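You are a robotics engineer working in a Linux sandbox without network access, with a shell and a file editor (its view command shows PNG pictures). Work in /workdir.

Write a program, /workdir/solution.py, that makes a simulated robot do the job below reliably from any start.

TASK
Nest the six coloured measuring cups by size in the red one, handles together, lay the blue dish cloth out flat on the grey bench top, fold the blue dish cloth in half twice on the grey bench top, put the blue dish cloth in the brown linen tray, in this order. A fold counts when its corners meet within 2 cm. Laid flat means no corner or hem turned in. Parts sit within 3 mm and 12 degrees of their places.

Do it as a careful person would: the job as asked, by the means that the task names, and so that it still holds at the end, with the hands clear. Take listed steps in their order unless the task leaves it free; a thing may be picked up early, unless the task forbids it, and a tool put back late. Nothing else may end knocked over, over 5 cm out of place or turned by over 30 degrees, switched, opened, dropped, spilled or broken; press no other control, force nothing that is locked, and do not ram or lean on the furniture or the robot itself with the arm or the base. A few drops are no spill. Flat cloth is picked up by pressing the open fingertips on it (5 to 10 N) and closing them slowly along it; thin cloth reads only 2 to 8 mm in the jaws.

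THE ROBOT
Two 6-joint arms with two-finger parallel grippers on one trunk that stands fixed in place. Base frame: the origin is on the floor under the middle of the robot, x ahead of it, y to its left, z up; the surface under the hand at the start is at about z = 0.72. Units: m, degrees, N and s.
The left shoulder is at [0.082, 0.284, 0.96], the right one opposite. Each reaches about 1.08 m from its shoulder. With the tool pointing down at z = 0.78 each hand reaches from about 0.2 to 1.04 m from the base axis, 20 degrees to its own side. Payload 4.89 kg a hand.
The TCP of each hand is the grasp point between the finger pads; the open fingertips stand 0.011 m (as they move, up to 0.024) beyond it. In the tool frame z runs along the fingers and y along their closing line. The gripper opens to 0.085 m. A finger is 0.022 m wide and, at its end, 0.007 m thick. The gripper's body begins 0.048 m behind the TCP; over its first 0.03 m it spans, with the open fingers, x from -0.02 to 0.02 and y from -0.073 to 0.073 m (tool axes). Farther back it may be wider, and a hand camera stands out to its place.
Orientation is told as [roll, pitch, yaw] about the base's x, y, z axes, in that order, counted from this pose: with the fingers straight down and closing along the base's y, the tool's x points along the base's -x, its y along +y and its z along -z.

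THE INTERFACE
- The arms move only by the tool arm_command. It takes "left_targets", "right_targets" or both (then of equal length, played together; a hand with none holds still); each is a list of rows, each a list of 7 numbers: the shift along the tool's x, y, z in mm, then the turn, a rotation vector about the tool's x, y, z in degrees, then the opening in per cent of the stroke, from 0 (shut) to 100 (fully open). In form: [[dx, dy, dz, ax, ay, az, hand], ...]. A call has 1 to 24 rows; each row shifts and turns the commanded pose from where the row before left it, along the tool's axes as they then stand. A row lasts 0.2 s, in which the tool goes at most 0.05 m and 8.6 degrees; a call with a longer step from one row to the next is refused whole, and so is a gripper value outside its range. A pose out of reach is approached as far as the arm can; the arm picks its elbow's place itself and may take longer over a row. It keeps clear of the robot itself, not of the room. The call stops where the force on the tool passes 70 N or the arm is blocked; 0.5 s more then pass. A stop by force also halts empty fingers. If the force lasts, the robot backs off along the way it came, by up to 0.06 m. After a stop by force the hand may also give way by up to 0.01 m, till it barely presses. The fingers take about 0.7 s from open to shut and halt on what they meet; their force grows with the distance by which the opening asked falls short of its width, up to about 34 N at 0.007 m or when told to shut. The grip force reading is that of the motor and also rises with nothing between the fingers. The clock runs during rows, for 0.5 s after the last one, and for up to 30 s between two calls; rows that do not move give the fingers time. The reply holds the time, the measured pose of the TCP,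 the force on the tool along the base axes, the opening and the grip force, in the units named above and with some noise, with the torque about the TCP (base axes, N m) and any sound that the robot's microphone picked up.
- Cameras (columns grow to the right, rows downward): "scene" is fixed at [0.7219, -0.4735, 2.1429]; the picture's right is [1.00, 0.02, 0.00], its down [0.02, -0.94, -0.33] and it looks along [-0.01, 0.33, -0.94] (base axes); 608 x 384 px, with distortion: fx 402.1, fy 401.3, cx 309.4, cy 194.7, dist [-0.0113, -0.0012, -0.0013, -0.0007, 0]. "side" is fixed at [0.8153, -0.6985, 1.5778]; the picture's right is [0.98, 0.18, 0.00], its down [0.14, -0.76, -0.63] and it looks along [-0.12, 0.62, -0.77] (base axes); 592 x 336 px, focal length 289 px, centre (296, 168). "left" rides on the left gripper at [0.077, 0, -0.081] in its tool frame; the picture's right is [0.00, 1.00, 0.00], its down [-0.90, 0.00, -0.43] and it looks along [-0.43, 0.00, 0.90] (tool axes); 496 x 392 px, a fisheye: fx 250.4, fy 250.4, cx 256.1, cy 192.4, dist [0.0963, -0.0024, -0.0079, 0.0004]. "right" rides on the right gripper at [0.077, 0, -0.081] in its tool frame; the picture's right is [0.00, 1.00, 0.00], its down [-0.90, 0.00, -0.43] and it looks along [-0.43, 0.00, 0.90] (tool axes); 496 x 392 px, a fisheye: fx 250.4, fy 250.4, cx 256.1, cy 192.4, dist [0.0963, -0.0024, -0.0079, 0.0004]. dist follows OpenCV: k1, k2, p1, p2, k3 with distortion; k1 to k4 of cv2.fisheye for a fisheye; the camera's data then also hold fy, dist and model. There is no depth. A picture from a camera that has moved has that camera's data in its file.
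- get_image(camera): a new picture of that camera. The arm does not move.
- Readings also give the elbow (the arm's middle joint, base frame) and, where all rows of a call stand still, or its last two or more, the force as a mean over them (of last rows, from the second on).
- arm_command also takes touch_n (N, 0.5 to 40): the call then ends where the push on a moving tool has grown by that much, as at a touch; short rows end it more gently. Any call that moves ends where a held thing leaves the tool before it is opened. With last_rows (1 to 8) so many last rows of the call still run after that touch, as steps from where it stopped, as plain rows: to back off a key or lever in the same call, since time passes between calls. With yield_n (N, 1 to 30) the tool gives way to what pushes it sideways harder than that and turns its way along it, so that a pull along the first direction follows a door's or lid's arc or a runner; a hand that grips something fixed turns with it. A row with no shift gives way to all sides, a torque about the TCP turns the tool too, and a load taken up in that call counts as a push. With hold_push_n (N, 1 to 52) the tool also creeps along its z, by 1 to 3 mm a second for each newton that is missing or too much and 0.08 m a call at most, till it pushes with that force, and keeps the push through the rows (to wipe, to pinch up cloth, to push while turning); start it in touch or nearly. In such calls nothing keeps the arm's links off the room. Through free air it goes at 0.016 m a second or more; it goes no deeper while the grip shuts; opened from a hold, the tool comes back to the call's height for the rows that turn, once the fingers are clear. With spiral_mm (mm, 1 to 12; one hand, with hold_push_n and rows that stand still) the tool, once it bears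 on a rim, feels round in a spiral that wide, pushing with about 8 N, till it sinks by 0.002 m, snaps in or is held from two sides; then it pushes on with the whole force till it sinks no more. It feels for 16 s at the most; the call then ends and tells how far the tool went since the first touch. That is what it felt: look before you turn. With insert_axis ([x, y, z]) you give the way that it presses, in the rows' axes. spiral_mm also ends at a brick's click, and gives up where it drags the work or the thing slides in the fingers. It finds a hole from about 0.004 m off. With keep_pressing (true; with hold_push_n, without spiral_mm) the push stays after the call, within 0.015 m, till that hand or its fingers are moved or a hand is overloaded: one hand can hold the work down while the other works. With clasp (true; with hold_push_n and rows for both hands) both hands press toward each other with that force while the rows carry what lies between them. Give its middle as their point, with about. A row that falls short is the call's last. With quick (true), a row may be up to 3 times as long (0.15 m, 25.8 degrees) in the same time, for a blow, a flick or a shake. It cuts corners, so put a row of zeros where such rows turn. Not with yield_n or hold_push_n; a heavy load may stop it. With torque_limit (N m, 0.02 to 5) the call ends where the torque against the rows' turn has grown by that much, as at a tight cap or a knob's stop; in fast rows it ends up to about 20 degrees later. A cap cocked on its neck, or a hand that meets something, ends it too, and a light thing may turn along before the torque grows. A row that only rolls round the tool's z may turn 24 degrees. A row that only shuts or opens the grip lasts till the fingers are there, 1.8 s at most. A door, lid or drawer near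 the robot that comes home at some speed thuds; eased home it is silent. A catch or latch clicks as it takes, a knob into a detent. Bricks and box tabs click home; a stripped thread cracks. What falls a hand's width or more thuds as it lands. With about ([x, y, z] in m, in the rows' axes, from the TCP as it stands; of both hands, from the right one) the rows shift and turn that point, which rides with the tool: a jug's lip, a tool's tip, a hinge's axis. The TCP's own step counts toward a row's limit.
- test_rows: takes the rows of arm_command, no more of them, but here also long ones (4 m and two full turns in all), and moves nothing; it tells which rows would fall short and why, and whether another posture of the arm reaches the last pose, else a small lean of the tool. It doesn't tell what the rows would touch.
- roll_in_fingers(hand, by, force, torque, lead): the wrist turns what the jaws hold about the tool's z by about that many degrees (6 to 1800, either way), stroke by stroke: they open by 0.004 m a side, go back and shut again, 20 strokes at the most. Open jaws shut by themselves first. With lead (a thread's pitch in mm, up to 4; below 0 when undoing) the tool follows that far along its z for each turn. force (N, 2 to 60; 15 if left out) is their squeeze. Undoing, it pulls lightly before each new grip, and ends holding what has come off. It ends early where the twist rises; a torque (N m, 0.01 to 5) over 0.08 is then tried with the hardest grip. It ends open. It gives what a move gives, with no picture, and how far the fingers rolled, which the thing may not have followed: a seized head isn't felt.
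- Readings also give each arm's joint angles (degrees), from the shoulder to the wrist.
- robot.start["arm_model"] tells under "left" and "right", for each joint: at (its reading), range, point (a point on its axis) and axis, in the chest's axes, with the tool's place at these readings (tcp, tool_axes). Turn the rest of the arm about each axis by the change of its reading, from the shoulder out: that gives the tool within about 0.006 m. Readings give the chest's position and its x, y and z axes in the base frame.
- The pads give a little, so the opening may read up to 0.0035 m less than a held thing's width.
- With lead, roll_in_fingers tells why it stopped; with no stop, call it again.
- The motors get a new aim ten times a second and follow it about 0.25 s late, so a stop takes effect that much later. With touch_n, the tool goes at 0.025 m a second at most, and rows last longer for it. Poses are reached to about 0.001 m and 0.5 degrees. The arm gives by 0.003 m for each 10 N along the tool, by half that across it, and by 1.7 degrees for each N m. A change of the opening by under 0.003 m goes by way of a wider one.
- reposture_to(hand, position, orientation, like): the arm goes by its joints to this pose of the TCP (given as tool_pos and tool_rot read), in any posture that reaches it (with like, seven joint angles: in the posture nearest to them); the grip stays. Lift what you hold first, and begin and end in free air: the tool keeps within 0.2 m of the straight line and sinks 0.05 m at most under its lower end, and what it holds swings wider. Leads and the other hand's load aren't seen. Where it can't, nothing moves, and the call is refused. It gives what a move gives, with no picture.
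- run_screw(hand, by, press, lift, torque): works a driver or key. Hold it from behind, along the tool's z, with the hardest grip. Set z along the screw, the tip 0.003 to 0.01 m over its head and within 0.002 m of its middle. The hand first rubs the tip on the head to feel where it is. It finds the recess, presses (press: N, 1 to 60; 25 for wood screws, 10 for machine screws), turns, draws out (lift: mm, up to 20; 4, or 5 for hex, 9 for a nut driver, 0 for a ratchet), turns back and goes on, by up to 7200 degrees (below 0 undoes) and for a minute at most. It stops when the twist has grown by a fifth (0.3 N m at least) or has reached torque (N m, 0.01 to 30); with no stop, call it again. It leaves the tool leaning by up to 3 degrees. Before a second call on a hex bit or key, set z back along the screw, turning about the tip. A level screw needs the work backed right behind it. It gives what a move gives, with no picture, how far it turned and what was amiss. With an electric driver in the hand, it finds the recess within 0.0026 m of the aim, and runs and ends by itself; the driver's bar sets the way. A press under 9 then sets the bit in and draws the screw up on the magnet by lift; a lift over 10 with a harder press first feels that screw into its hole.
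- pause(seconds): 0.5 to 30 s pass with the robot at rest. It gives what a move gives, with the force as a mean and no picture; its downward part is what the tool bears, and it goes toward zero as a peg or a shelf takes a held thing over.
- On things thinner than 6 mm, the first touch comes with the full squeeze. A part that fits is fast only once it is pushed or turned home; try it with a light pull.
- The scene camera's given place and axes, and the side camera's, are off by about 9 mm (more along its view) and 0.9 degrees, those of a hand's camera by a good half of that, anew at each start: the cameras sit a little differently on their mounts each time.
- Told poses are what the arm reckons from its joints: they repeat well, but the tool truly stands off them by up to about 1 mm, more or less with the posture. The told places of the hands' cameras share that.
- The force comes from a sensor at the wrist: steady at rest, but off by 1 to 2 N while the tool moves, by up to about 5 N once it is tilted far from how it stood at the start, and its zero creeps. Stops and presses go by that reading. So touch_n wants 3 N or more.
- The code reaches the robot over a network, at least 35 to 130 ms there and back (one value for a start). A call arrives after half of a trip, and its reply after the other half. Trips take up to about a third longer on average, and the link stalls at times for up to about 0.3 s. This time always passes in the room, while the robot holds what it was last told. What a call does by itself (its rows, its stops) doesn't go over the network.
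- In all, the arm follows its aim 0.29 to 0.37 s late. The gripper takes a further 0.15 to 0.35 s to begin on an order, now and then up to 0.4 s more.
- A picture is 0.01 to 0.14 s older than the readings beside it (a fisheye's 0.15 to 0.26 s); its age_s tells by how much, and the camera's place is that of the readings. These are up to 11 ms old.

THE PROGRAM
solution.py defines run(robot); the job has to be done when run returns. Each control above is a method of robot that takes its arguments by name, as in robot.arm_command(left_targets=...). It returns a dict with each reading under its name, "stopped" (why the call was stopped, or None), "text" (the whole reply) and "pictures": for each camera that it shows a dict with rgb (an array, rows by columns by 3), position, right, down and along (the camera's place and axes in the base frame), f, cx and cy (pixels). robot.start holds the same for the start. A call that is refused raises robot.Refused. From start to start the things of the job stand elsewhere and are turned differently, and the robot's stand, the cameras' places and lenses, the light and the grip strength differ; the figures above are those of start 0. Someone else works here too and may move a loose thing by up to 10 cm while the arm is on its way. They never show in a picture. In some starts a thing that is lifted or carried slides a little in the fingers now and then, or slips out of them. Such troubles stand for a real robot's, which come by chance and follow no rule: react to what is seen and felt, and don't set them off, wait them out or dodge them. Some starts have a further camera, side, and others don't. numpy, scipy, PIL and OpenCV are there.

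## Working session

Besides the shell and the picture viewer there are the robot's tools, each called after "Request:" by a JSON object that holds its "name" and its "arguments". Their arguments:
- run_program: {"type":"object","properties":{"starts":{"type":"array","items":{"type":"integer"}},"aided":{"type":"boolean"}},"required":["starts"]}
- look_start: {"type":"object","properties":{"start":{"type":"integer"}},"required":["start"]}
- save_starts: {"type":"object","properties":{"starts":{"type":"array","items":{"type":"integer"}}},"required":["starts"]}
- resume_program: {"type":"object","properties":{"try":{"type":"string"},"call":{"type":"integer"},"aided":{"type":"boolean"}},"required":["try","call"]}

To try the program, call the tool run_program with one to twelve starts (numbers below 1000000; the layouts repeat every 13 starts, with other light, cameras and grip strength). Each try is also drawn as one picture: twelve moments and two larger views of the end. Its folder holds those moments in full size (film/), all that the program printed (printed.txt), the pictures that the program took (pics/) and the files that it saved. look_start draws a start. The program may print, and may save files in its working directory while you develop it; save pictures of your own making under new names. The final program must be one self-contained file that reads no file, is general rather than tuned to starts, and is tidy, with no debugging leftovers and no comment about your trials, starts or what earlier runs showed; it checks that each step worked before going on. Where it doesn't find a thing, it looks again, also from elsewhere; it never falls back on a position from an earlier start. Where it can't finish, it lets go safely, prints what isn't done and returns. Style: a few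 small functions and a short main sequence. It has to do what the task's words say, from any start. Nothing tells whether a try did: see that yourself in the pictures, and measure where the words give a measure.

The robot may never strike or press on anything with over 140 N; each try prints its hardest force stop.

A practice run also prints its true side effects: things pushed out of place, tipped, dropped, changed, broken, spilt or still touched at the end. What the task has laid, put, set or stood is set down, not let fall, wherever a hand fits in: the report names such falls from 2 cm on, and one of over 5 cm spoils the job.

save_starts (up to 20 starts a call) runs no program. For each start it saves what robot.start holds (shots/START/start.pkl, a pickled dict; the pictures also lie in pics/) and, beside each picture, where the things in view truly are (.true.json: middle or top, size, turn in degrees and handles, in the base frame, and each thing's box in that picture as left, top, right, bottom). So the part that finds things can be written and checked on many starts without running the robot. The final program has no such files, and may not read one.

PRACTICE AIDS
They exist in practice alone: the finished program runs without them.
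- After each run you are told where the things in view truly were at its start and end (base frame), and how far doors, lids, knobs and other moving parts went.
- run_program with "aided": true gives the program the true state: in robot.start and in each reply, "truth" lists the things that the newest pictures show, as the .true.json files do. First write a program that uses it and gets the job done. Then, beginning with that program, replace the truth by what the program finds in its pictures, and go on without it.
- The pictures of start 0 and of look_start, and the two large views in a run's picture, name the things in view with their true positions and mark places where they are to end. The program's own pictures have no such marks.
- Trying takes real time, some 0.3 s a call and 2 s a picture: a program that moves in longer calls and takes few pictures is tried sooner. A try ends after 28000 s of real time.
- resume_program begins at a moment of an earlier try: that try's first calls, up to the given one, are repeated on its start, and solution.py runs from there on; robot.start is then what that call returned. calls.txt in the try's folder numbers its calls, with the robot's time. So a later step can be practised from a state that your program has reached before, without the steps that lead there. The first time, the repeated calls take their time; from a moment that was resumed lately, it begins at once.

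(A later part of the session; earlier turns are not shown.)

```bash
cd /workdir; cat src/cloth_see.py; cat src/base.py
```

```text
SIDE = 0.333                           # the cloth's side
PERIOD = 0.0393                        # of its stripes; the one along a hem is white, the opposite one blue
CELL = 0.002                           # grain of the top views
HEM_STEP = 0.015
Spot = namedtuple("Spot", "pos hems kind fit")         # on the cloth's outline; hems: along the stripes, then across them


def stripes(across):
    """How blue the cloth is at this distance from the hem that has a blue stripe."""
    return np.clip((0.0128 - np.abs((across + 0.0042 + PERIOD / 2) % PERIOD - PERIOD / 2)) / 0.004 + 0.5, 0, 1)


def blueness(rgb):
    """From 0 to 1 for each pixel: how much it has the blue of the cloth."""
    logs = np.log(rgb.astype(np.float32) + 6)
    logs -= np.median(logs[::4, ::4].reshape(-1, 3) - logs[::4, ::4, 1].reshape(-1, 1), axis=0)
    tint = np.minimum(logs[..., 2] - logs[..., 0], 3.0 * (logs[..., 1] - logs[..., 0]))
    return np.clip((cv2.GaussianBlur(tint, (0, 0), 0.5) - 0.15) / 0.42, 0, 1)


def disc(radius):
    size = 2 * int(round(radius / CELL)) + 1
    return cv2.getStructuringElement(cv2.MORPH_ELLIPSE, (size, size))


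class TopView:
    """The cloth as seen from straight above, on a grid round a point of the bench."""

    def __init__(self, view, middle, reach=0.32):
        count = int(reach / CELL)
        self.origin = np.asarray(middle, float) - [count * CELL, count * CELL, 0]
        self.points = self.place(np.stack(np.mgrid[:2 * count + 1, :2 * count + 1], -1))
        blue = view.sample(self.points, blueness(view.rgb))
        solid = cv2.morphologyEx((blue > 0.6).astype(np.uint8), cv2.MORPH_OPEN, np.ones((2, 2), np.uint8))
        labels, count = ndimage.label(cv2.morphologyEx(solid, cv2.MORPH_CLOSE, disc(0.014)))
        sizes = np.bincount(labels.ravel(), minlength=2)[1:]
        self.mask = ndimage.binary_fill_holes(labels == 1 + sizes.argmax())
        self.blue = blue * cv2.dilate(self.mask.astype(np.uint8), disc(0.024))
        self.soft = cv2.GaussianBlur(self.blue, (0, 0), 0.6)
        self.area = self.mask.sum() * CELL ** 2
        self.body = self.points[self.mask]

    def place(self, cells):
        cells = np.asarray(cells, float)
        return self.origin + np.concatenate([cells * CELL, np.zeros_like(cells[..., :1])], -1)

    def at(self, points, image):
        return value_at(image, (np.asarray(points) - self.origin)[..., 1::-1] / CELL)


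def weave(along, across, kind):
    """How blue the flat cloth is at these distances from the two hems of a corner."""
    inside = ramp(np.minimum(along, SIDE - along), 0.004) * ramp(np.minimum(across, SIDE - across), 0.004)
    return inside * stripes(SIDE - across if kind else across)


def corner_window(along, across):
    near = (np.minimum(along, across) > -0.028) & (np.maximum(along, across) < 0.075) & (along + across < 0.095)
    return near * (0.4 + (np.hypot(along, across) < 0.04))


def fit_patch(top, spot, run, window):
    """Fits a spot that lies this far along and across the stripes from its corner; a fit of 1 is perfect."""
    along, across = np.meshgrid(*[np.arange(-0.027, 0.075, CELL)] * 2)
    weight = window(along, across)
    along, across, weight = (v[weight > 0] for v in (along, across, weight))
    blue = weave(along + run[0], across + run[1], spot.kind)

    def misfit(x):
        first, second = spot.hems @ turn(UP, -np.degrees(x[2]))
        return top.at(spot.pos + level(x) + along[:, None] * first + across[:, None] * second, top.soft) - blue

    x, left = solve(misfit, np.zeros(3), 0.5, (np.zeros(3), np.array([150.0, 150.0, 1.0])), rounds=6)
    return Spot(spot.pos + level(x), spot.hems @ turn(UP, -np.degrees(x[2])), spot.kind,
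                1 - np.average(left ** 2, weights=weight) / 0.25)


def trace_hem(top, corner, hem):
    """Follows one hem from a corner for as long as it lies open on the bench; gives (length, spot) pairs."""
    def window(*offsets):
        return (np.abs(offsets[hem]) < 0.02) * (np.abs(offsets[1 - hem] - 0.014) < 0.03)

    spot, trace, misses = corner, [], 0
    for length in np.arange(HEM_STEP, SIDE - 0.01, HEM_STEP):
        ahead = spot._replace(pos=spot.pos + HEM_STEP * spot.hems[hem])
        spot = fit_patch(top, ahead, np.eye(2)[hem] * length, window)
        if spot.fit > 0.84 and spot.hems[hem] @ ahead.hems[hem] > 0.96:
            trace.append((length, spot))
            misses = 0
        elif (misses := misses + 1) > 2:
            break
        else:
            spot = ahead
    return trace


def find_corners(top, least=0.8):
    """The corners that lie open on the bench, best first."""
    rows, cols = np.nonzero(top.mask)
    padded = np.pad(top.blue, 60)[rows.min():rows.max() + 121, cols.min():cols.max() + 121][::2, ::2]
    offsets = np.stack(np.mgrid[-22:23, -22:23], -1) * 2 * CELL
    scores, guesses = [], []
    for angle, kind, side in itertools.product(range(0, 360, 6), (0, 1), (90, -90)):
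        hems = np.array([heading(angle), heading(angle + side)])
        along, across = np.moveaxis(offsets @ hems[:, :2].T, 2, 0)
        blue, weight = weave(along, across, kind).astype(np.float32), corner_window(along, across).astype(np.float32)
        error = (cv2.matchTemplate(padded ** 2, weight, cv2.TM_CCORR) + np.sum(weight * blue ** 2)
                 - 2 * cv2.matchTemplate(padded, weight * blue, cv2.TM_CCORR))
        scores.append(1 - error / weight.sum() / 0.25)
        guesses.append((hems, kind, 0))
    best, which = np.max(scores, axis=0), np.argmax(scores, axis=0)
    peaks = np.argwhere((best == ndimage.maximum_filter(best, 9)) & (best > least - 0.15))
    rough = [Spot(top.place(2 * cell + [rows.min() - 16, cols.min() - 16]), *guesses[which[tuple(cell)]]) for cell in peaks]
    corners = []
    for corner in sorted((fit_patch(top, spot, (0, 0), corner_window) for spot in rough), key=lambda c: -c.fit):
        if corner.fit > least and all(np.linalg.norm(corner.pos - c.pos) > 0.05 for c in corners):
            corners.append(corner)
    return corners


def find_tips(top):
    """The points where the cloth's outline sticks out, as (place, direction into the cloth, bluntness)."""
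    outline = max(cv2.findContours(top.mask.astype(np.uint8), cv2.RETR_EXTERNAL, cv2.CHAIN_APPROX_NONE)[0], key=len)
    cells = outline[:, 0, ::-1]
    window = disc(0.05).astype(np.float32)
    cover = cv2.filter2D(top.mask.astype(np.float32), -1, window / window.sum())[cells[:, 0], cells[:, 1]]
    tips = []
    for i in np.argsort(cover):
        place = top.place(cells[i])
        if cover[i] < 0.52 and all(np.linalg.norm(place - tip[0]) > 0.06 for tip in tips):
            near = top.body[np.linalg.norm(top.body - place, axis=1) < 0.055]
            tips.append((place, unit(near.mean(axis=0) - place), cover[i]))
    return tips


def closer_corner(view, corner):
    """A corner as a close look shows it, or None."""
    def window(along, across):
        return (np.minimum(along, across) > -0.01) * (np.maximum(along, across) < 0.055) * (np.maximum(along, across) > 0.02)

    top = TopView(view, level(corner.pos) + (BENCH_Z + 0.002) * UP, 0.12)
    for spot in find_corners(top, 0.72) if top.area > 0.002 else []:
        if np.linalg.norm(spot.pos - corner.pos) < 0.04 and spot.hems.sum(axis=0) @ corner.hems.sum(axis=0) > 1.8:
            return fit_patch(top, spot, (0, 0), window)


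def see_corner(rig, bench, corner):
    """A corner from close above, or None."""
    hand = bench.nearer_hand(corner.pos)
    for distance in (0.25, 0.3):
        if spot := closer_corner(rig.look(hand, corner.pos + 0.02 * corner.hems.sum(axis=0), distance), corner):
            return spot
        hand = other(hand) if abs(corner.pos[1]) < 0.1 else hand


def quarter_points(view, corner):
    """The points of the open cloth in the quarter that has this corner. Its white is a little warmer than the bench's grey."""
    points = corner.pos + np.stack(np.meshgrid(*[np.arange(-0.03, 0.17, 0.001)] * 2), -1) @ corner.hems
    logs = np.log(cv2.GaussianBlur(view.rgb.astype(np.float32), (0, 0), 0.8) + 6)
    warmth, blue = view.sample(points, logs[..., 0] - logs[..., 2]), view.sample(points, blueness(view.rgb)) > 0.5
    white = (np.abs(warmth - np.percentile(warmth[55:130, 55:130], 90)) < 0.028) & (ndimage.distance_transform_edt(~blue) < 14)
    light, square = view.sample(points, logs[..., 2]), np.ones((5, 5), np.uint8)
    cloth = ((blue | white) & (light > np.median(light[55:130, 55:130]) - 0.7)).astype(np.uint8)
    cloth = cv2.morphologyEx(cv2.morphologyEx(cloth, cv2.MORPH_CLOSE, square), cv2.MORPH_OPEN, square)
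    labels = ndimage.label(cloth)[0]
    return points[labels == 1 + np.bincount(labels.ravel(), minlength=2)[1:].argmax()]


def see_cloth(rig, bench, aim):
    """A top view of the cloth, from over the place where it is expected or else from over where it shows."""
    detours = [bench.at(bench.edge + 0.2), bench.tray.middle, bench.at(bench.edge + 0.45), bench.cups]
    for _ in range(8):
        aim = level(aim) + (BENCH_Z + 0.001) * UP
        view = rig.look("right", aim - [0.02, 0, 0], 0.5)
        top = TopView(view, aim)
        if top.area > 0.06 * SIDE ** 2:
            middle = (top.body.min(axis=0) + top.body.max(axis=0)) / 2
            if np.linalg.norm(middle - aim) < 0.09:
                bench.update(Colours(view))
                return top
            aim = middle
        elif detours:
            aim = detours.pop(0)
    raise Stuck("the cloth is nowhere in sight")
import functools
import itertools
import re
from collections import namedtuple

import cv2
import numpy as np
from scipy import ndimage
from scipy.spatial.transform import Rotation as Rot

HANDS = ("left", "right")
OUTWARD = {"left": 1.0, "right": -1.0}
DOWN = np.diag([-1.0, 1.0, -1.0])      # tool axes with the fingers straight down
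UP = np.array([0.0, 0.0, 1.0])
STROKE = 0.085
STILL = [(None, None, None)]          # a waypoint that keeps position, axes and gap


class Stuck(Exception):
    """A step can't be finished."""


class Spoilt(Stuck):
    """A step with the cloth went wrong, so that it has to be laid out anew."""


def unit(v):
    v = np.asarray(v, float)
    return v / max(np.linalg.norm(v), 1e-12)


def wrap(deg):
    return (deg + 180.0) % 360.0 - 180.0


def turn(axis, deg):
    return Rot.from_rotvec(unit(axis) * np.radians(deg)).as_matrix()


def down(yaw=0.0, pitch=0.0, roll=0.0):
    """Tool axes for an orientation told as the robot tells it."""
    return Rot.from_euler("xyz", [roll, pitch, yaw], degrees=True).as_matrix() @ DOWN


def tip_reach(gap):
    """How far the fingertips stand beyond the TCP at this opening."""
    sine = 0.651 - (STROKE - gap) / 0.1143
    return 0.011 + 0.05715 * (np.sqrt(1 - sine ** 2) - 0.759)


def solve(misfit, x, soft, prior=None, rounds=4):
    """Robust least squares from x on; a prior is (expected values, weights). Also gives the misfit left."""
    expected, weights = prior or (x, np.full(len(x), 1e-3))
    for _ in range(rounds):
        left = misfit(x)
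        slopes = np.stack([(misfit(x + d) - left) / 1e-5 for d in np.eye(len(x)) * 1e-5], axis=1)
        trust = 1 / (1 + (left / soft) ** 2)
        normal = slopes.T @ (slopes * trust[:, None]) + np.diag(weights ** 2)
        x = x - np.linalg.solve(normal, slopes.T @ (trust * left) + weights ** 2 * (x - expected))
    return x, misfit(x)


def heading(deg):
    return np.array([np.cos(np.radians(deg)), np.sin(np.radians(deg)), 0.0])


def bearing(v):
    return np.degrees(np.arctan2(v[1], v[0]))


def level(v):
    return np.array([v[0], v[1], 0.0])


def swing_twist(start, end):
    """The turn between two tool orientations: a tilt of the tool's z (rotation vector), then a roll (degrees)."""
    relative = start.T @ end
    axis = np.cross(UP, relative[:, 2])
    swing = unit(axis) * np.arctan2(np.linalg.norm(axis), relative[2, 2])
    return swing, bearing((Rot.from_rotvec(-swing).as_matrix() @ relative)[:, 0])


class Arms:
    """Moves of both hands to poses in the base frame."""

    def __init__(self, robot):
        self.robot = robot
        self.now = robot.start
        self.gap = {h: min(self.now[h + "_finger_gap"], STROKE) for h in HANDS}

    def pos(self, hand):
        return np.array(self.now[hand + "_tool_pos"], float)

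    def rot(self, hand):
        roll, pitch, yaw = self.now[hand + "_tool_rot"]
        return down(yaw, pitch, roll)

    def force(self, hand):
        return np.array(self.now.get(hand + "_mean force", self.now[hand + "_force"]), float)

    def width(self, hand):
        return self.now[hand + "_finger_gap"]

    def rows(self, paths, step, spin):
        """Rows that take each hand through its (position, axes, gap) waypoints, in step, and the waypoint of each row."""
        state = {h: (self.pos(h), self.rot(h), self.gap[h]) for h in paths}
        rows, marks = {h: [] for h in paths}, []
        for k in range(max(len(path) for path in paths.values())):
            legs, count = {}, 1
            for h, path in paths.items():
                p0, r0, _ = state[h]
                state[h] = [old if new is None else new for old, new in zip(state[h], (path[k:] + STILL)[0])]
                p1, r1, gap = state[h]
                swing, twist = swing_twist(r0, r1)
                twist += 360 * round((wrist_roll(h, p0, r0) - wrist_roll(h, p1, r1) - twist) / 360)
                legs[h] = (np.subtract(p1, p0), r0, swing, twist, gap)
                count = max(count, int(np.ceil(max(np.linalg.norm(legs[h][0]) / step,
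                                                   np.hypot(np.degrees(np.linalg.norm(swing)), twist) / spin))))
            for h, (shift, r0, swing, twist, gap) in legs.items():
                axes = [r0 @ Rot.from_rotvec(swing * t).as_matrix() @ turn(UP, twist * t)
                        for t in np.linspace(0, 1, count + 1)]
                for a, b in zip(axes, axes[1:]):
                    row = [*(a.T @ shift * 1000 / count), *Rot.from_matrix(a.T @ b).as_rotvec(degrees=True),
                           np.clip(gap / STROKE * 100, 0, 100)]
                    rows[h].append([round(float(v), 4) for v in row])
            marks += [k] * count
        return rows, marks

    def move(self, paths, step=0.045, spin=8.4, **options):
        """Plays the waypoints; returns why the robot stopped, or None. What leaves an opening hand is no reason to stop."""
        rows, marks = self.rows(paths, step, spin)
        for first in range(0, len(marks), 24):
            part = {h: r[first:first + 24] for h, r in rows.items()}
            self.now = self.robot.arm_command(**{h + "_targets": r for h, r in part.items()}, **options)
            self.gap.update({h: r[-1][6] / 100 * STROKE for h, r in part.items()})
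            left = re.search(r"row (\d+) \((\w+) hand\): the held thing left", self.now["stopped"] or "")
            if left and self.gap.get(left[2], 0) > 0.001:
                done = marks[min(first + max(int(left[1]) - 1, 0), len(marks) - 1)]
                return self.move({h: path[done:] or STILL for h, path in paths.items()}, step, spin, **options)
            if self.now["stopped"]:
                break
        return self.now["stopped"]

    def go(self, hand, pos=None, rot=None, gap=None, **options):
        return self.move({hand: [(pos, rot, gap)]}, **options)

    def picture(self, camera):
        self.shot = self.robot.get_image(camera=camera)
        return self.shot["pictures"][camera]
```

```bash
cd /workdir; cat src/cup_do.py; cat src/eyes.py
```

```text
GRIP_DEPTH = 0.013                     # how far the fingertips reach down a cup's side
ABOVE_CUPS = 0.11                      # what is this high over the bench passes over all cups
SEARCH = [(-0.07, 0), (-0.16, 0.12), (-0.16, -0.16), (0.1, 0.12), (0.1, -0.16), (-0.1, -0.42)]


def rim_grip(cup, spin, lean):
    """The tool pose that holds a cup across its rim."""
    rot = cup.axes @ turn(UP, spin) @ turn([0, 1, 0], lean) @ DOWN
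    return cup.rim + (GRIP_DEPTH - tip_reach(2 * CUPS[cup.name].radius)) * rot[:, 2], rot


def tipping_axis(cup):
    """The level axis about which a cup has fallen over."""
    return unit(np.cross(UP, cup.axes[:, 2]) if tilt_of(cup) < 140 else level(cup.axes[:, 0]))


def waist_grip(cup, side, lean, roll=0):
    """The tool pose that holds a fallen cup by its waist, leaning toward its mouth and rolled about its axis."""
    across, along = np.array([tipping_axis(cup), turn(tipping_axis(cup), lean) @ -UP]) @ turn(cup.axes[:, 2], roll)
    waist = cup.rim - CUP_HEIGHT / 2 * cup.axes[:, 2]
    return (waist + (0.009 - tip_reach(2 * CUPS[cup.name].radius)) * along,
            np.stack([np.cross(side * across, along), side * across, along], axis=1))


def cup_gap(cup):
    return min(2 * CUPS[cup.name].radius + 0.014, STROKE)


def finger_points(pos, rot, gap):
    """Points on the outside of both fingers, from their tips back to the gripper's body."""
    tip = tip_reach(gap)
    shape = [(gap / 2, tip), (gap / 2 + 0.008, tip), (gap / 2 + 0.014, tip - 0.02), (gap / 2 + 0.03, tip - 0.05)]
    return pos + np.array([[x, side * y, z] for x in (-0.011, 0, 0.011) for side in (1, -1) for y, z in shape]) @ rot.T


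def cup_distance(cups, points):
    """How far each point is from the nearest of these cups."""
    distances = []
    for cup in cups:
        x, y, z = ((points - cup.rim) @ cup.axes).T
        distances.append(np.max([np.hypot(x, y) - CUPS[cup.name].radius, z, -CUP_HEIGHT - z], axis=0))
        distances.append(np.max([np.abs(y) - HANDLE[1], x - HANDLE[0], -x, z, -HANDLE[2] - z], axis=0))
    return np.min(distances, axis=0)


def strain(pose, cup, neighbours):
    """Zero if the left hand reaches this grip on a cup and is clear of the bench and the other cups."""
    pos, rot = pose
    balls = pos + HAND_BALLS[2:, :3] @ rot.T
    room = np.r_[np.minimum(cup_distance(neighbours, balls), balls[:, 2] - lowest(cup)) - HAND_BALLS[2:, 3],
                 cup_distance(neighbours, finger_points(pos, rot, cup_gap(cup)))]
    beyond = max(stretch("left", p, rot) for p in (pos, pos - 0.04 * rot[:, 2])) - FULL_STRETCH
    wound = abs(wrist_roll("left", pos, rot)) - FULL_ROLL + 6
    return 400 * max(0.012 - room.min(), 0) + 500 * max(beyond, 0) + 3 * max(wound, 0)


def choose_grip(cup, neighbours, nest):
    """The spin and lean of the rim grip that suits best, both here and over the nest."""
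    def cost(grip):
        here, over = rim_grip(cup, *grip), cup._replace(rim=nest.rim + 0.05 * UP, axes=nest.axes)
        return (abs(grip[0]) / 40 + abs(grip[1]) / 15 + 2 * here[1][2, 2] ** 3
                + strain(here, cup, neighbours) + strain(rim_grip(over, *grip), over, neighbours))

    spins = [flip + spin for flip in (0, 180) for spin in (-35, -18, 0, 18, 35)]
    return min(itertools.product(spins, range(-30, 31, 6)), key=cost)


def bare_spots(colours, bench):
    """The places near the cups that lie farthest from any change of colour."""
    x, y = np.meshgrid(np.arange(bench.edge, bench.edge + 0.4, 0.004), np.arange(-0.3, 0.25, 0.004) + bench.cups[1])
    grid = np.stack([x, y, np.full(x.shape, BENCH_Z + 0.006)], axis=-1)
    tint = colours.vivid[..., None] * np.stack([np.cos(np.radians(colours.hue)), np.sin(np.radians(colours.hue))], axis=-1)
    layers = colours.view.sample(grid, np.dstack([tint, 1 - colours.black]).astype(np.float32))
    change = cv2.morphologyEx(cv2.blur(layers, (3, 3)), cv2.MORPH_GRADIENT, np.ones((5, 5))).max(axis=2)
    room = ndimage.distance_transform_edt(np.pad((change < 0.15) & (layers[..., 2] > 0.5), 1))[1:-1, 1:-1][::5, ::5]
    return grid[::5, ::5][room >= min(11, 0.9 * room.max())]


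class Nester:
    """Nests the cups with the left hand."""

    def __init__(self, rig, bench):
        self.rig, self.bench = rig, bench
        self.cups, self.nest = {}, ["red"]
        self.held, self.tried = None, []       # a cup in the tool's frame; tool axes that didn't get hold of a fallen cup

    def pose(self):
        return self.rig.pos("left"), self.rig.rot("left")

    def in_hand(self):
        pos, rot = self.pose()
        return self.held._replace(rim=pos + rot @ self.held.rim, axes=rot @ self.held.axes)

    def hold(self, cup):
        pos, rot = self.pose()
        self.held = cup._replace(rim=(cup.rim - pos) @ rot, axes=rot.T @ cup.axes)

    def holding(self):
        return abs(self.rig.width("left") - 2 * CUPS[self.held.name].radius + 0.002) < 0.005

    def pose_for(self, rim, axes):
        """The tool pose that brings the held cup to this place."""
        rot = axes @ self.held.axes.T
        return rim - rot @ self.held.rim, rot

    def neighbours(self, name):
        return [cup for cup in self.cups.values() if cup.name != name]

    def colours(self, view):
        """A picture's colours; the cup in the hand is measured anew and then blanked out."""
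        colours = Colours(view)
        if self.held:
            cup = refine_cup(colours, self.in_hand(), (16, 12, 8, 5, 3, 2))
            if cup.fit > 0.4:
                self.hold(cup)
            colours.black[silhouette(view, self.in_hand()) > 0] = 1
        return colours

    def find(self, colours, name):
        """Notes a cup's pose if the picture shows it."""
        depth = self.nest.index(name) if name in self.nest else 0
        cup = find_cup(colours, name, BENCH_Z + NEST_STEP * (depth + bool(depth)), depth > 0)
        if cup and cup.fit > 0.5:
            self.cups[name] = cup
            return cup

    def search(self, name):
        """Looks over the bench from several places till the cup shows; notes the loose cups on the way."""
        for shift in SEARCH:
            colours = self.colours(self.rig.look("left", self.bench.cups + [*shift, 0], 0.42))
            wanted = [name] if self.held else [n for n in CUPS if n == name or n not in self.nest]
            if name in [n for n in wanted if self.find(colours, n)]:
                return self.cups[name]
        raise Stuck(f"the {name} cup is nowhere in sight")

    def inspect(self, name):
        """A cup's pose from a close look; with a cup in the hand the look goes past that one."""
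        cup = self.cups.get(name)
        for _ in range(6):
            aim = cup or self.search(name)
            yaw = bearing(aim.axes[:, 0])
            target = aim.rim + 0.11 * heading(yaw + 90) * bool(self.held)
            cup = self.find(self.colours(self.rig.look("left", target, 0.22 + 0.04 * bool(self.held), yaw)), name)
            if cup and np.linalg.norm(cup.rim - aim.rim) < 0.03:
                return cup
        raise Stuck(f"the {name} cup can't be made out")

    def rise(self):
        """Takes the hand, and what it holds, up over all cups."""
        pos, rot = self.pose()
        low = lowest(self.in_hand()) if self.held else pos[2] - 0.04
        up = pos + max(BENCH_Z + ABOVE_CUPS - low, 0) * UP
        self.rig.move({"left": [(pos + 0.3 * (up - pos), None, None), (up, leaned("left", up, rot), None)]}, step=0.025)

    def carry(self, rim, axes):
        """Takes the held cup across at its height, then down to this place; tells whether it is still held."""
        pos, rot = self.pose_for(rim, axes)
        over = level(pos) + max(pos[2], self.rig.pos("left")[2]) * UP
        self.rig.move({"left": [(over, leaned("left", over, rot), None), (pos, rot, None)] + STILL * 2}, step=0.035)
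        return self.holding()

    def take(self, cup, grip):
        """Grips a cup after a last look at it and lifts it; tells whether the hand has it."""
        rig, (pos, rot) = self.rig, grip(cup)
        rig.go("left", pos - 0.09 * rot[:, 2], leaned("left", pos - 0.09 * rot[:, 2], rot), cup_gap(cup))
        for _ in range(3):
            rig.move({"left": [(pos - 0.035 * rot[:, 2] * (1 + (tilt_of(cup) > 50)), rot, None)] + STILL * 2})
            colours = Colours(rig.view("left"))
            cup = refine_cup(colours, cup, (12, 8, 5, 3, 2))
            if cup.fit < 0.45:
                return False
            aimed, (pos, rot) = pos, grip(cup)
            if np.linalg.norm(pos - aimed) < 0.006:
                break
        rig.go("left", pos - 0.02 * rot[:, 2] * (1 + (tilt_of(cup) > 50)), rot)
        if rig.go("left", pos, step=0.005, touch_n=4) or np.linalg.norm(rig.pos("left") - pos) > 0.003:
            return False
        rig.go("left", gap=0.0)
        self.hold(cup)
        if self.holding():
            self.rise()
        return self.holding()

    def release(self):
        """Opens the fingers and draws them back, then up."""
        pos, rot = self.pose()
        gap = min(self.rig.width("left") + 0.016, STROKE)
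        self.rig.move({"left": [(None, None, gap), *STILL, (pos - 0.04 * rot[:, 2], None, None)]}, step=0.02)
        self.held = None
        self.rise()
        self.rig.go("left", gap=STROKE)

    def set_down(self, place):
        """Lowers the held cup at a place till it touches."""
        if self.carry(place.rim + 0.025 * UP, place.axes):
            self.rig.go("left", self.rig.pos("left") - 0.04 * UP, step=0.005, touch_n=3)
            self.cups[place.name] = self.in_hand()

    def stand_up(self, cup):
        """Sets a fallen cup down on a bare spot: a quarter turn more upright, or else where the hand can do that."""
        neighbours, quarter = self.neighbours(cup.name), min(tilt_of(cup), 94)
        spots = bare_spots(Colours(self.rig.look("left", self.bench.cups - [0.06, 0, 0], 0.45)), self.bench)

        def cost(option):
            side, lean, roll, righting = option
            after = cup._replace(axes=turn(tipping_axis(cup), -righting) @ cup.axes)
            pos, rot = waist_grip(cup, side, lean, roll)
            balls = (pos - cup.rim + HAND_BALLS[:, :3] @ rot.T) @ cup.axes @ after.axes.T + cup.rim
            low = min((balls[2:, 2] - HAND_BALLS[2:, 3]).min() - lowest(after),
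                      finger_points(pos, rot, cup_gap(cup))[:, 2].min() - lowest(cup) + 0.009)
            again = sum(np.trace(rot.T @ tried) > 2.9 for tried in self.tried)
            return (strain((pos, rot), cup, neighbours) + 400 * max(0.012 - low, 0) + 3 * (righting == 0) + again
                    + abs(lean - righting / 2) / 40 + abs(roll) / 10)

        *grip, righting = min(itertools.product((1, -1), range(-30, 61, 5), range(-24, 25, 8), (quarter, 0)), key=cost)
        if not self.take(cup, lambda seen: waist_grip(seen, *grip)):
            return self.tried.append(waist_grip(cup, *grip)[1])
        axes = turn(tipping_axis(cup), -righting) @ cup.axes
        places = [cup._replace(rim=spot + CUP_HEIGHT / 2 * level(turn(UP, yaw) @ axes[:, 2]), axes=turn(UP, yaw) @ axes)
                  for spot in spots[::1 + len(spots) // 40] for yaw in range(0, 360, 20)]
        places = [place._replace(rim=place.rim + (BENCH_Z + 0.006 - lowest(place)) * UP) for place in places]

        def crowding(place):
            regrip = waist_grip(place, 1, 45) if tilt_of(place) > 50 else rim_grip(place, 0, 0)
            room = cup_distance(neighbours, np.vstack(cup_parts(place))).min()
            return (strain(self.pose_for(place.rim, place.axes), place, neighbours) + strain(regrip, place, neighbours)
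                    + 100 * max(0.04 - room, 0))

        place = min(places, key=crowding)
        self.rig.go("left", self.rig.pos("left") + 0.04 * UP, leaned("left", self.rig.pos("left") + 0.04 * UP, self.pose()[1]))
        self.set_down(place)

    def align(self):
        """Brings the held cup over the nest, handle over handle; gives the nest's top cup, or None if the cup is lost."""
        name = self.nest[-1]
        for _ in range(6):
            known = self.cups[name]
            if not self.carry(known.rim + (CUP_HEIGHT + 0.02) * UP, turn(UP, bearing(known.axes[:, 0]))):
                return None
            colours = self.colours(self.rig.view("left"))
            top = refine_cup(colours, known, (10, 6, 4, 3, 2), upright=True, turning=False)
            if top.fit < 0.45 or np.linalg.norm(level(top.rim - known.rim)) > 0.005:
                self.rise()
                self.inspect(name)
            elif np.linalg.norm(level(top.rim - self.in_hand().rim)) < 0.005 and tilt_of(self.in_hand()) < 5:
                self.cups[name] = top
                return top

    def insert(self):
        """Lowers the held cup into the nest till the fingertips are just over it; tells whether it got there."""
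        for _ in range(3):
            try:
                top = self.align()
            except Stuck:
                top = None
            if top is None:
                return False
            pos, rot = self.pose_for(top.rim, top.axes)
            pos = pos + max(top.rim[2] + 0.002 - finger_points(pos, rot, self.rig.width("left"))[:, 2].min(), 0.006) * UP
            self.rig.go("left", level(pos) + (self.rig.pos("left")[2] - 0.012) * UP, rot)
            self.rig.go("left", pos, step=0.005, touch_n=4)
            if self.rig.pos("left")[2] < pos[2] + 0.008:
                return True
            self.rise()
        return False

    def seated(self, name):
        """Whether a close look shows the cup down in the nest, with its handle on the others."""
        top = self.cups[self.nest[-1]]
        expected = top._replace(name=name, rim=top.rim + NEST_STEP * UP, nested=True)
        colours = Colours(self.rig.look("left", expected.rim, 0.17, bearing(top.axes[:, 0])))
        cup = refine_cup(colours, expected, (6, 4, 3, 2))
        if cup.fit > 0.45 and np.linalg.norm(cup.rim - expected.rim) < 0.006 and cup.axes[:, 0] @ top.axes[:, 0] > 0.99:
            self.cups[name] = cup._replace(axes=top.axes)
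            return True
        return False

    def add(self, name):
        """Puts a cup into the nest, however often it has to be picked up for that."""
        for _ in range(8):
            cup, lowered = self.inspect(name), False
            if tilt_of(cup) > 50:
                self.stand_up(cup)
            else:
                grip = choose_grip(cup, self.neighbours(name), self.cups[self.nest[-1]])
                if self.take(cup, lambda seen: rim_grip(seen, *grip)) and not (lowered := self.insert()) and self.holding():
                    self.set_down(cup)
            self.release()
            if lowered and self.seated(name):
                return self.nest.append(name)
        raise Stuck(f"the {name} cup isn't nested")


def nest_cups(rig, bench):
    nester = Nester(rig, bench)
    nester.inspect("red")
    for name in list(CUPS)[1:]:
        nester.add(name)
    bench.nest = list(nester.cups.values())


PARK = {"left": np.array([0.52, 0.40, 1.0]), "right": np.array([0.52, -0.40, 1.0])}
SIGHT = np.array([-0.14, 0.0, 0.99])   # the middle of what a hand camera sees past its fingers, in tool axes


def other(hand):
    return HANDS[hand == "left"]


class Rig(Arms):
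    """The arms with their hand cameras."""

    def __init__(self, robot):
        super().__init__(robot)
        self.mount = {h: find_mount(robot.start["pictures"][h]) for h in HANDS}

    def view(self, hand):
        """A new picture of a hand's camera, placed by the best mount found so far."""
        picture = self.picture(hand)
        if self.mount[hand][1] > 0.22 and self.width(hand) > STROKE - 0.0003:
            self.mount[hand] = min(self.mount[hand], find_mount(picture), key=lambda found: found[1])
        view = View(picture)
        view.pos, view.axes = mounted(self.pos(hand), self.rot(hand), self.mount[hand][0])
        return view

    def look(self, hand, target, distance, yaw=0.0, park=True):
        """Looks at a point from as straight above as the arm reaches; the other hand gets out of the way."""
        axis = np.cross(unit(level(target - ARM_BASE[hand])), UP)
        roll = wrist_roll(hand, target, down(yaw))
        yaw -= np.sign(roll) * max(abs(roll) - FULL_ROLL + 20, 0)
        for lean in range(0, 50, 2):
            rot = turn(axis, lean) @ down(yaw) @ turn([0, 1, 0], 8)
            pos = target - rot @ (distance * SIGHT + CAMERA_AT)
            if reaches(hand, pos, rot):
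                break
        paths = {hand: [(pos, rot, None)] + STILL * 2}
        if park:
            paths[other(hand)] = [(PARK[other(hand)], down(), None)]
        self.move(paths)
        return self.view(hand)
```

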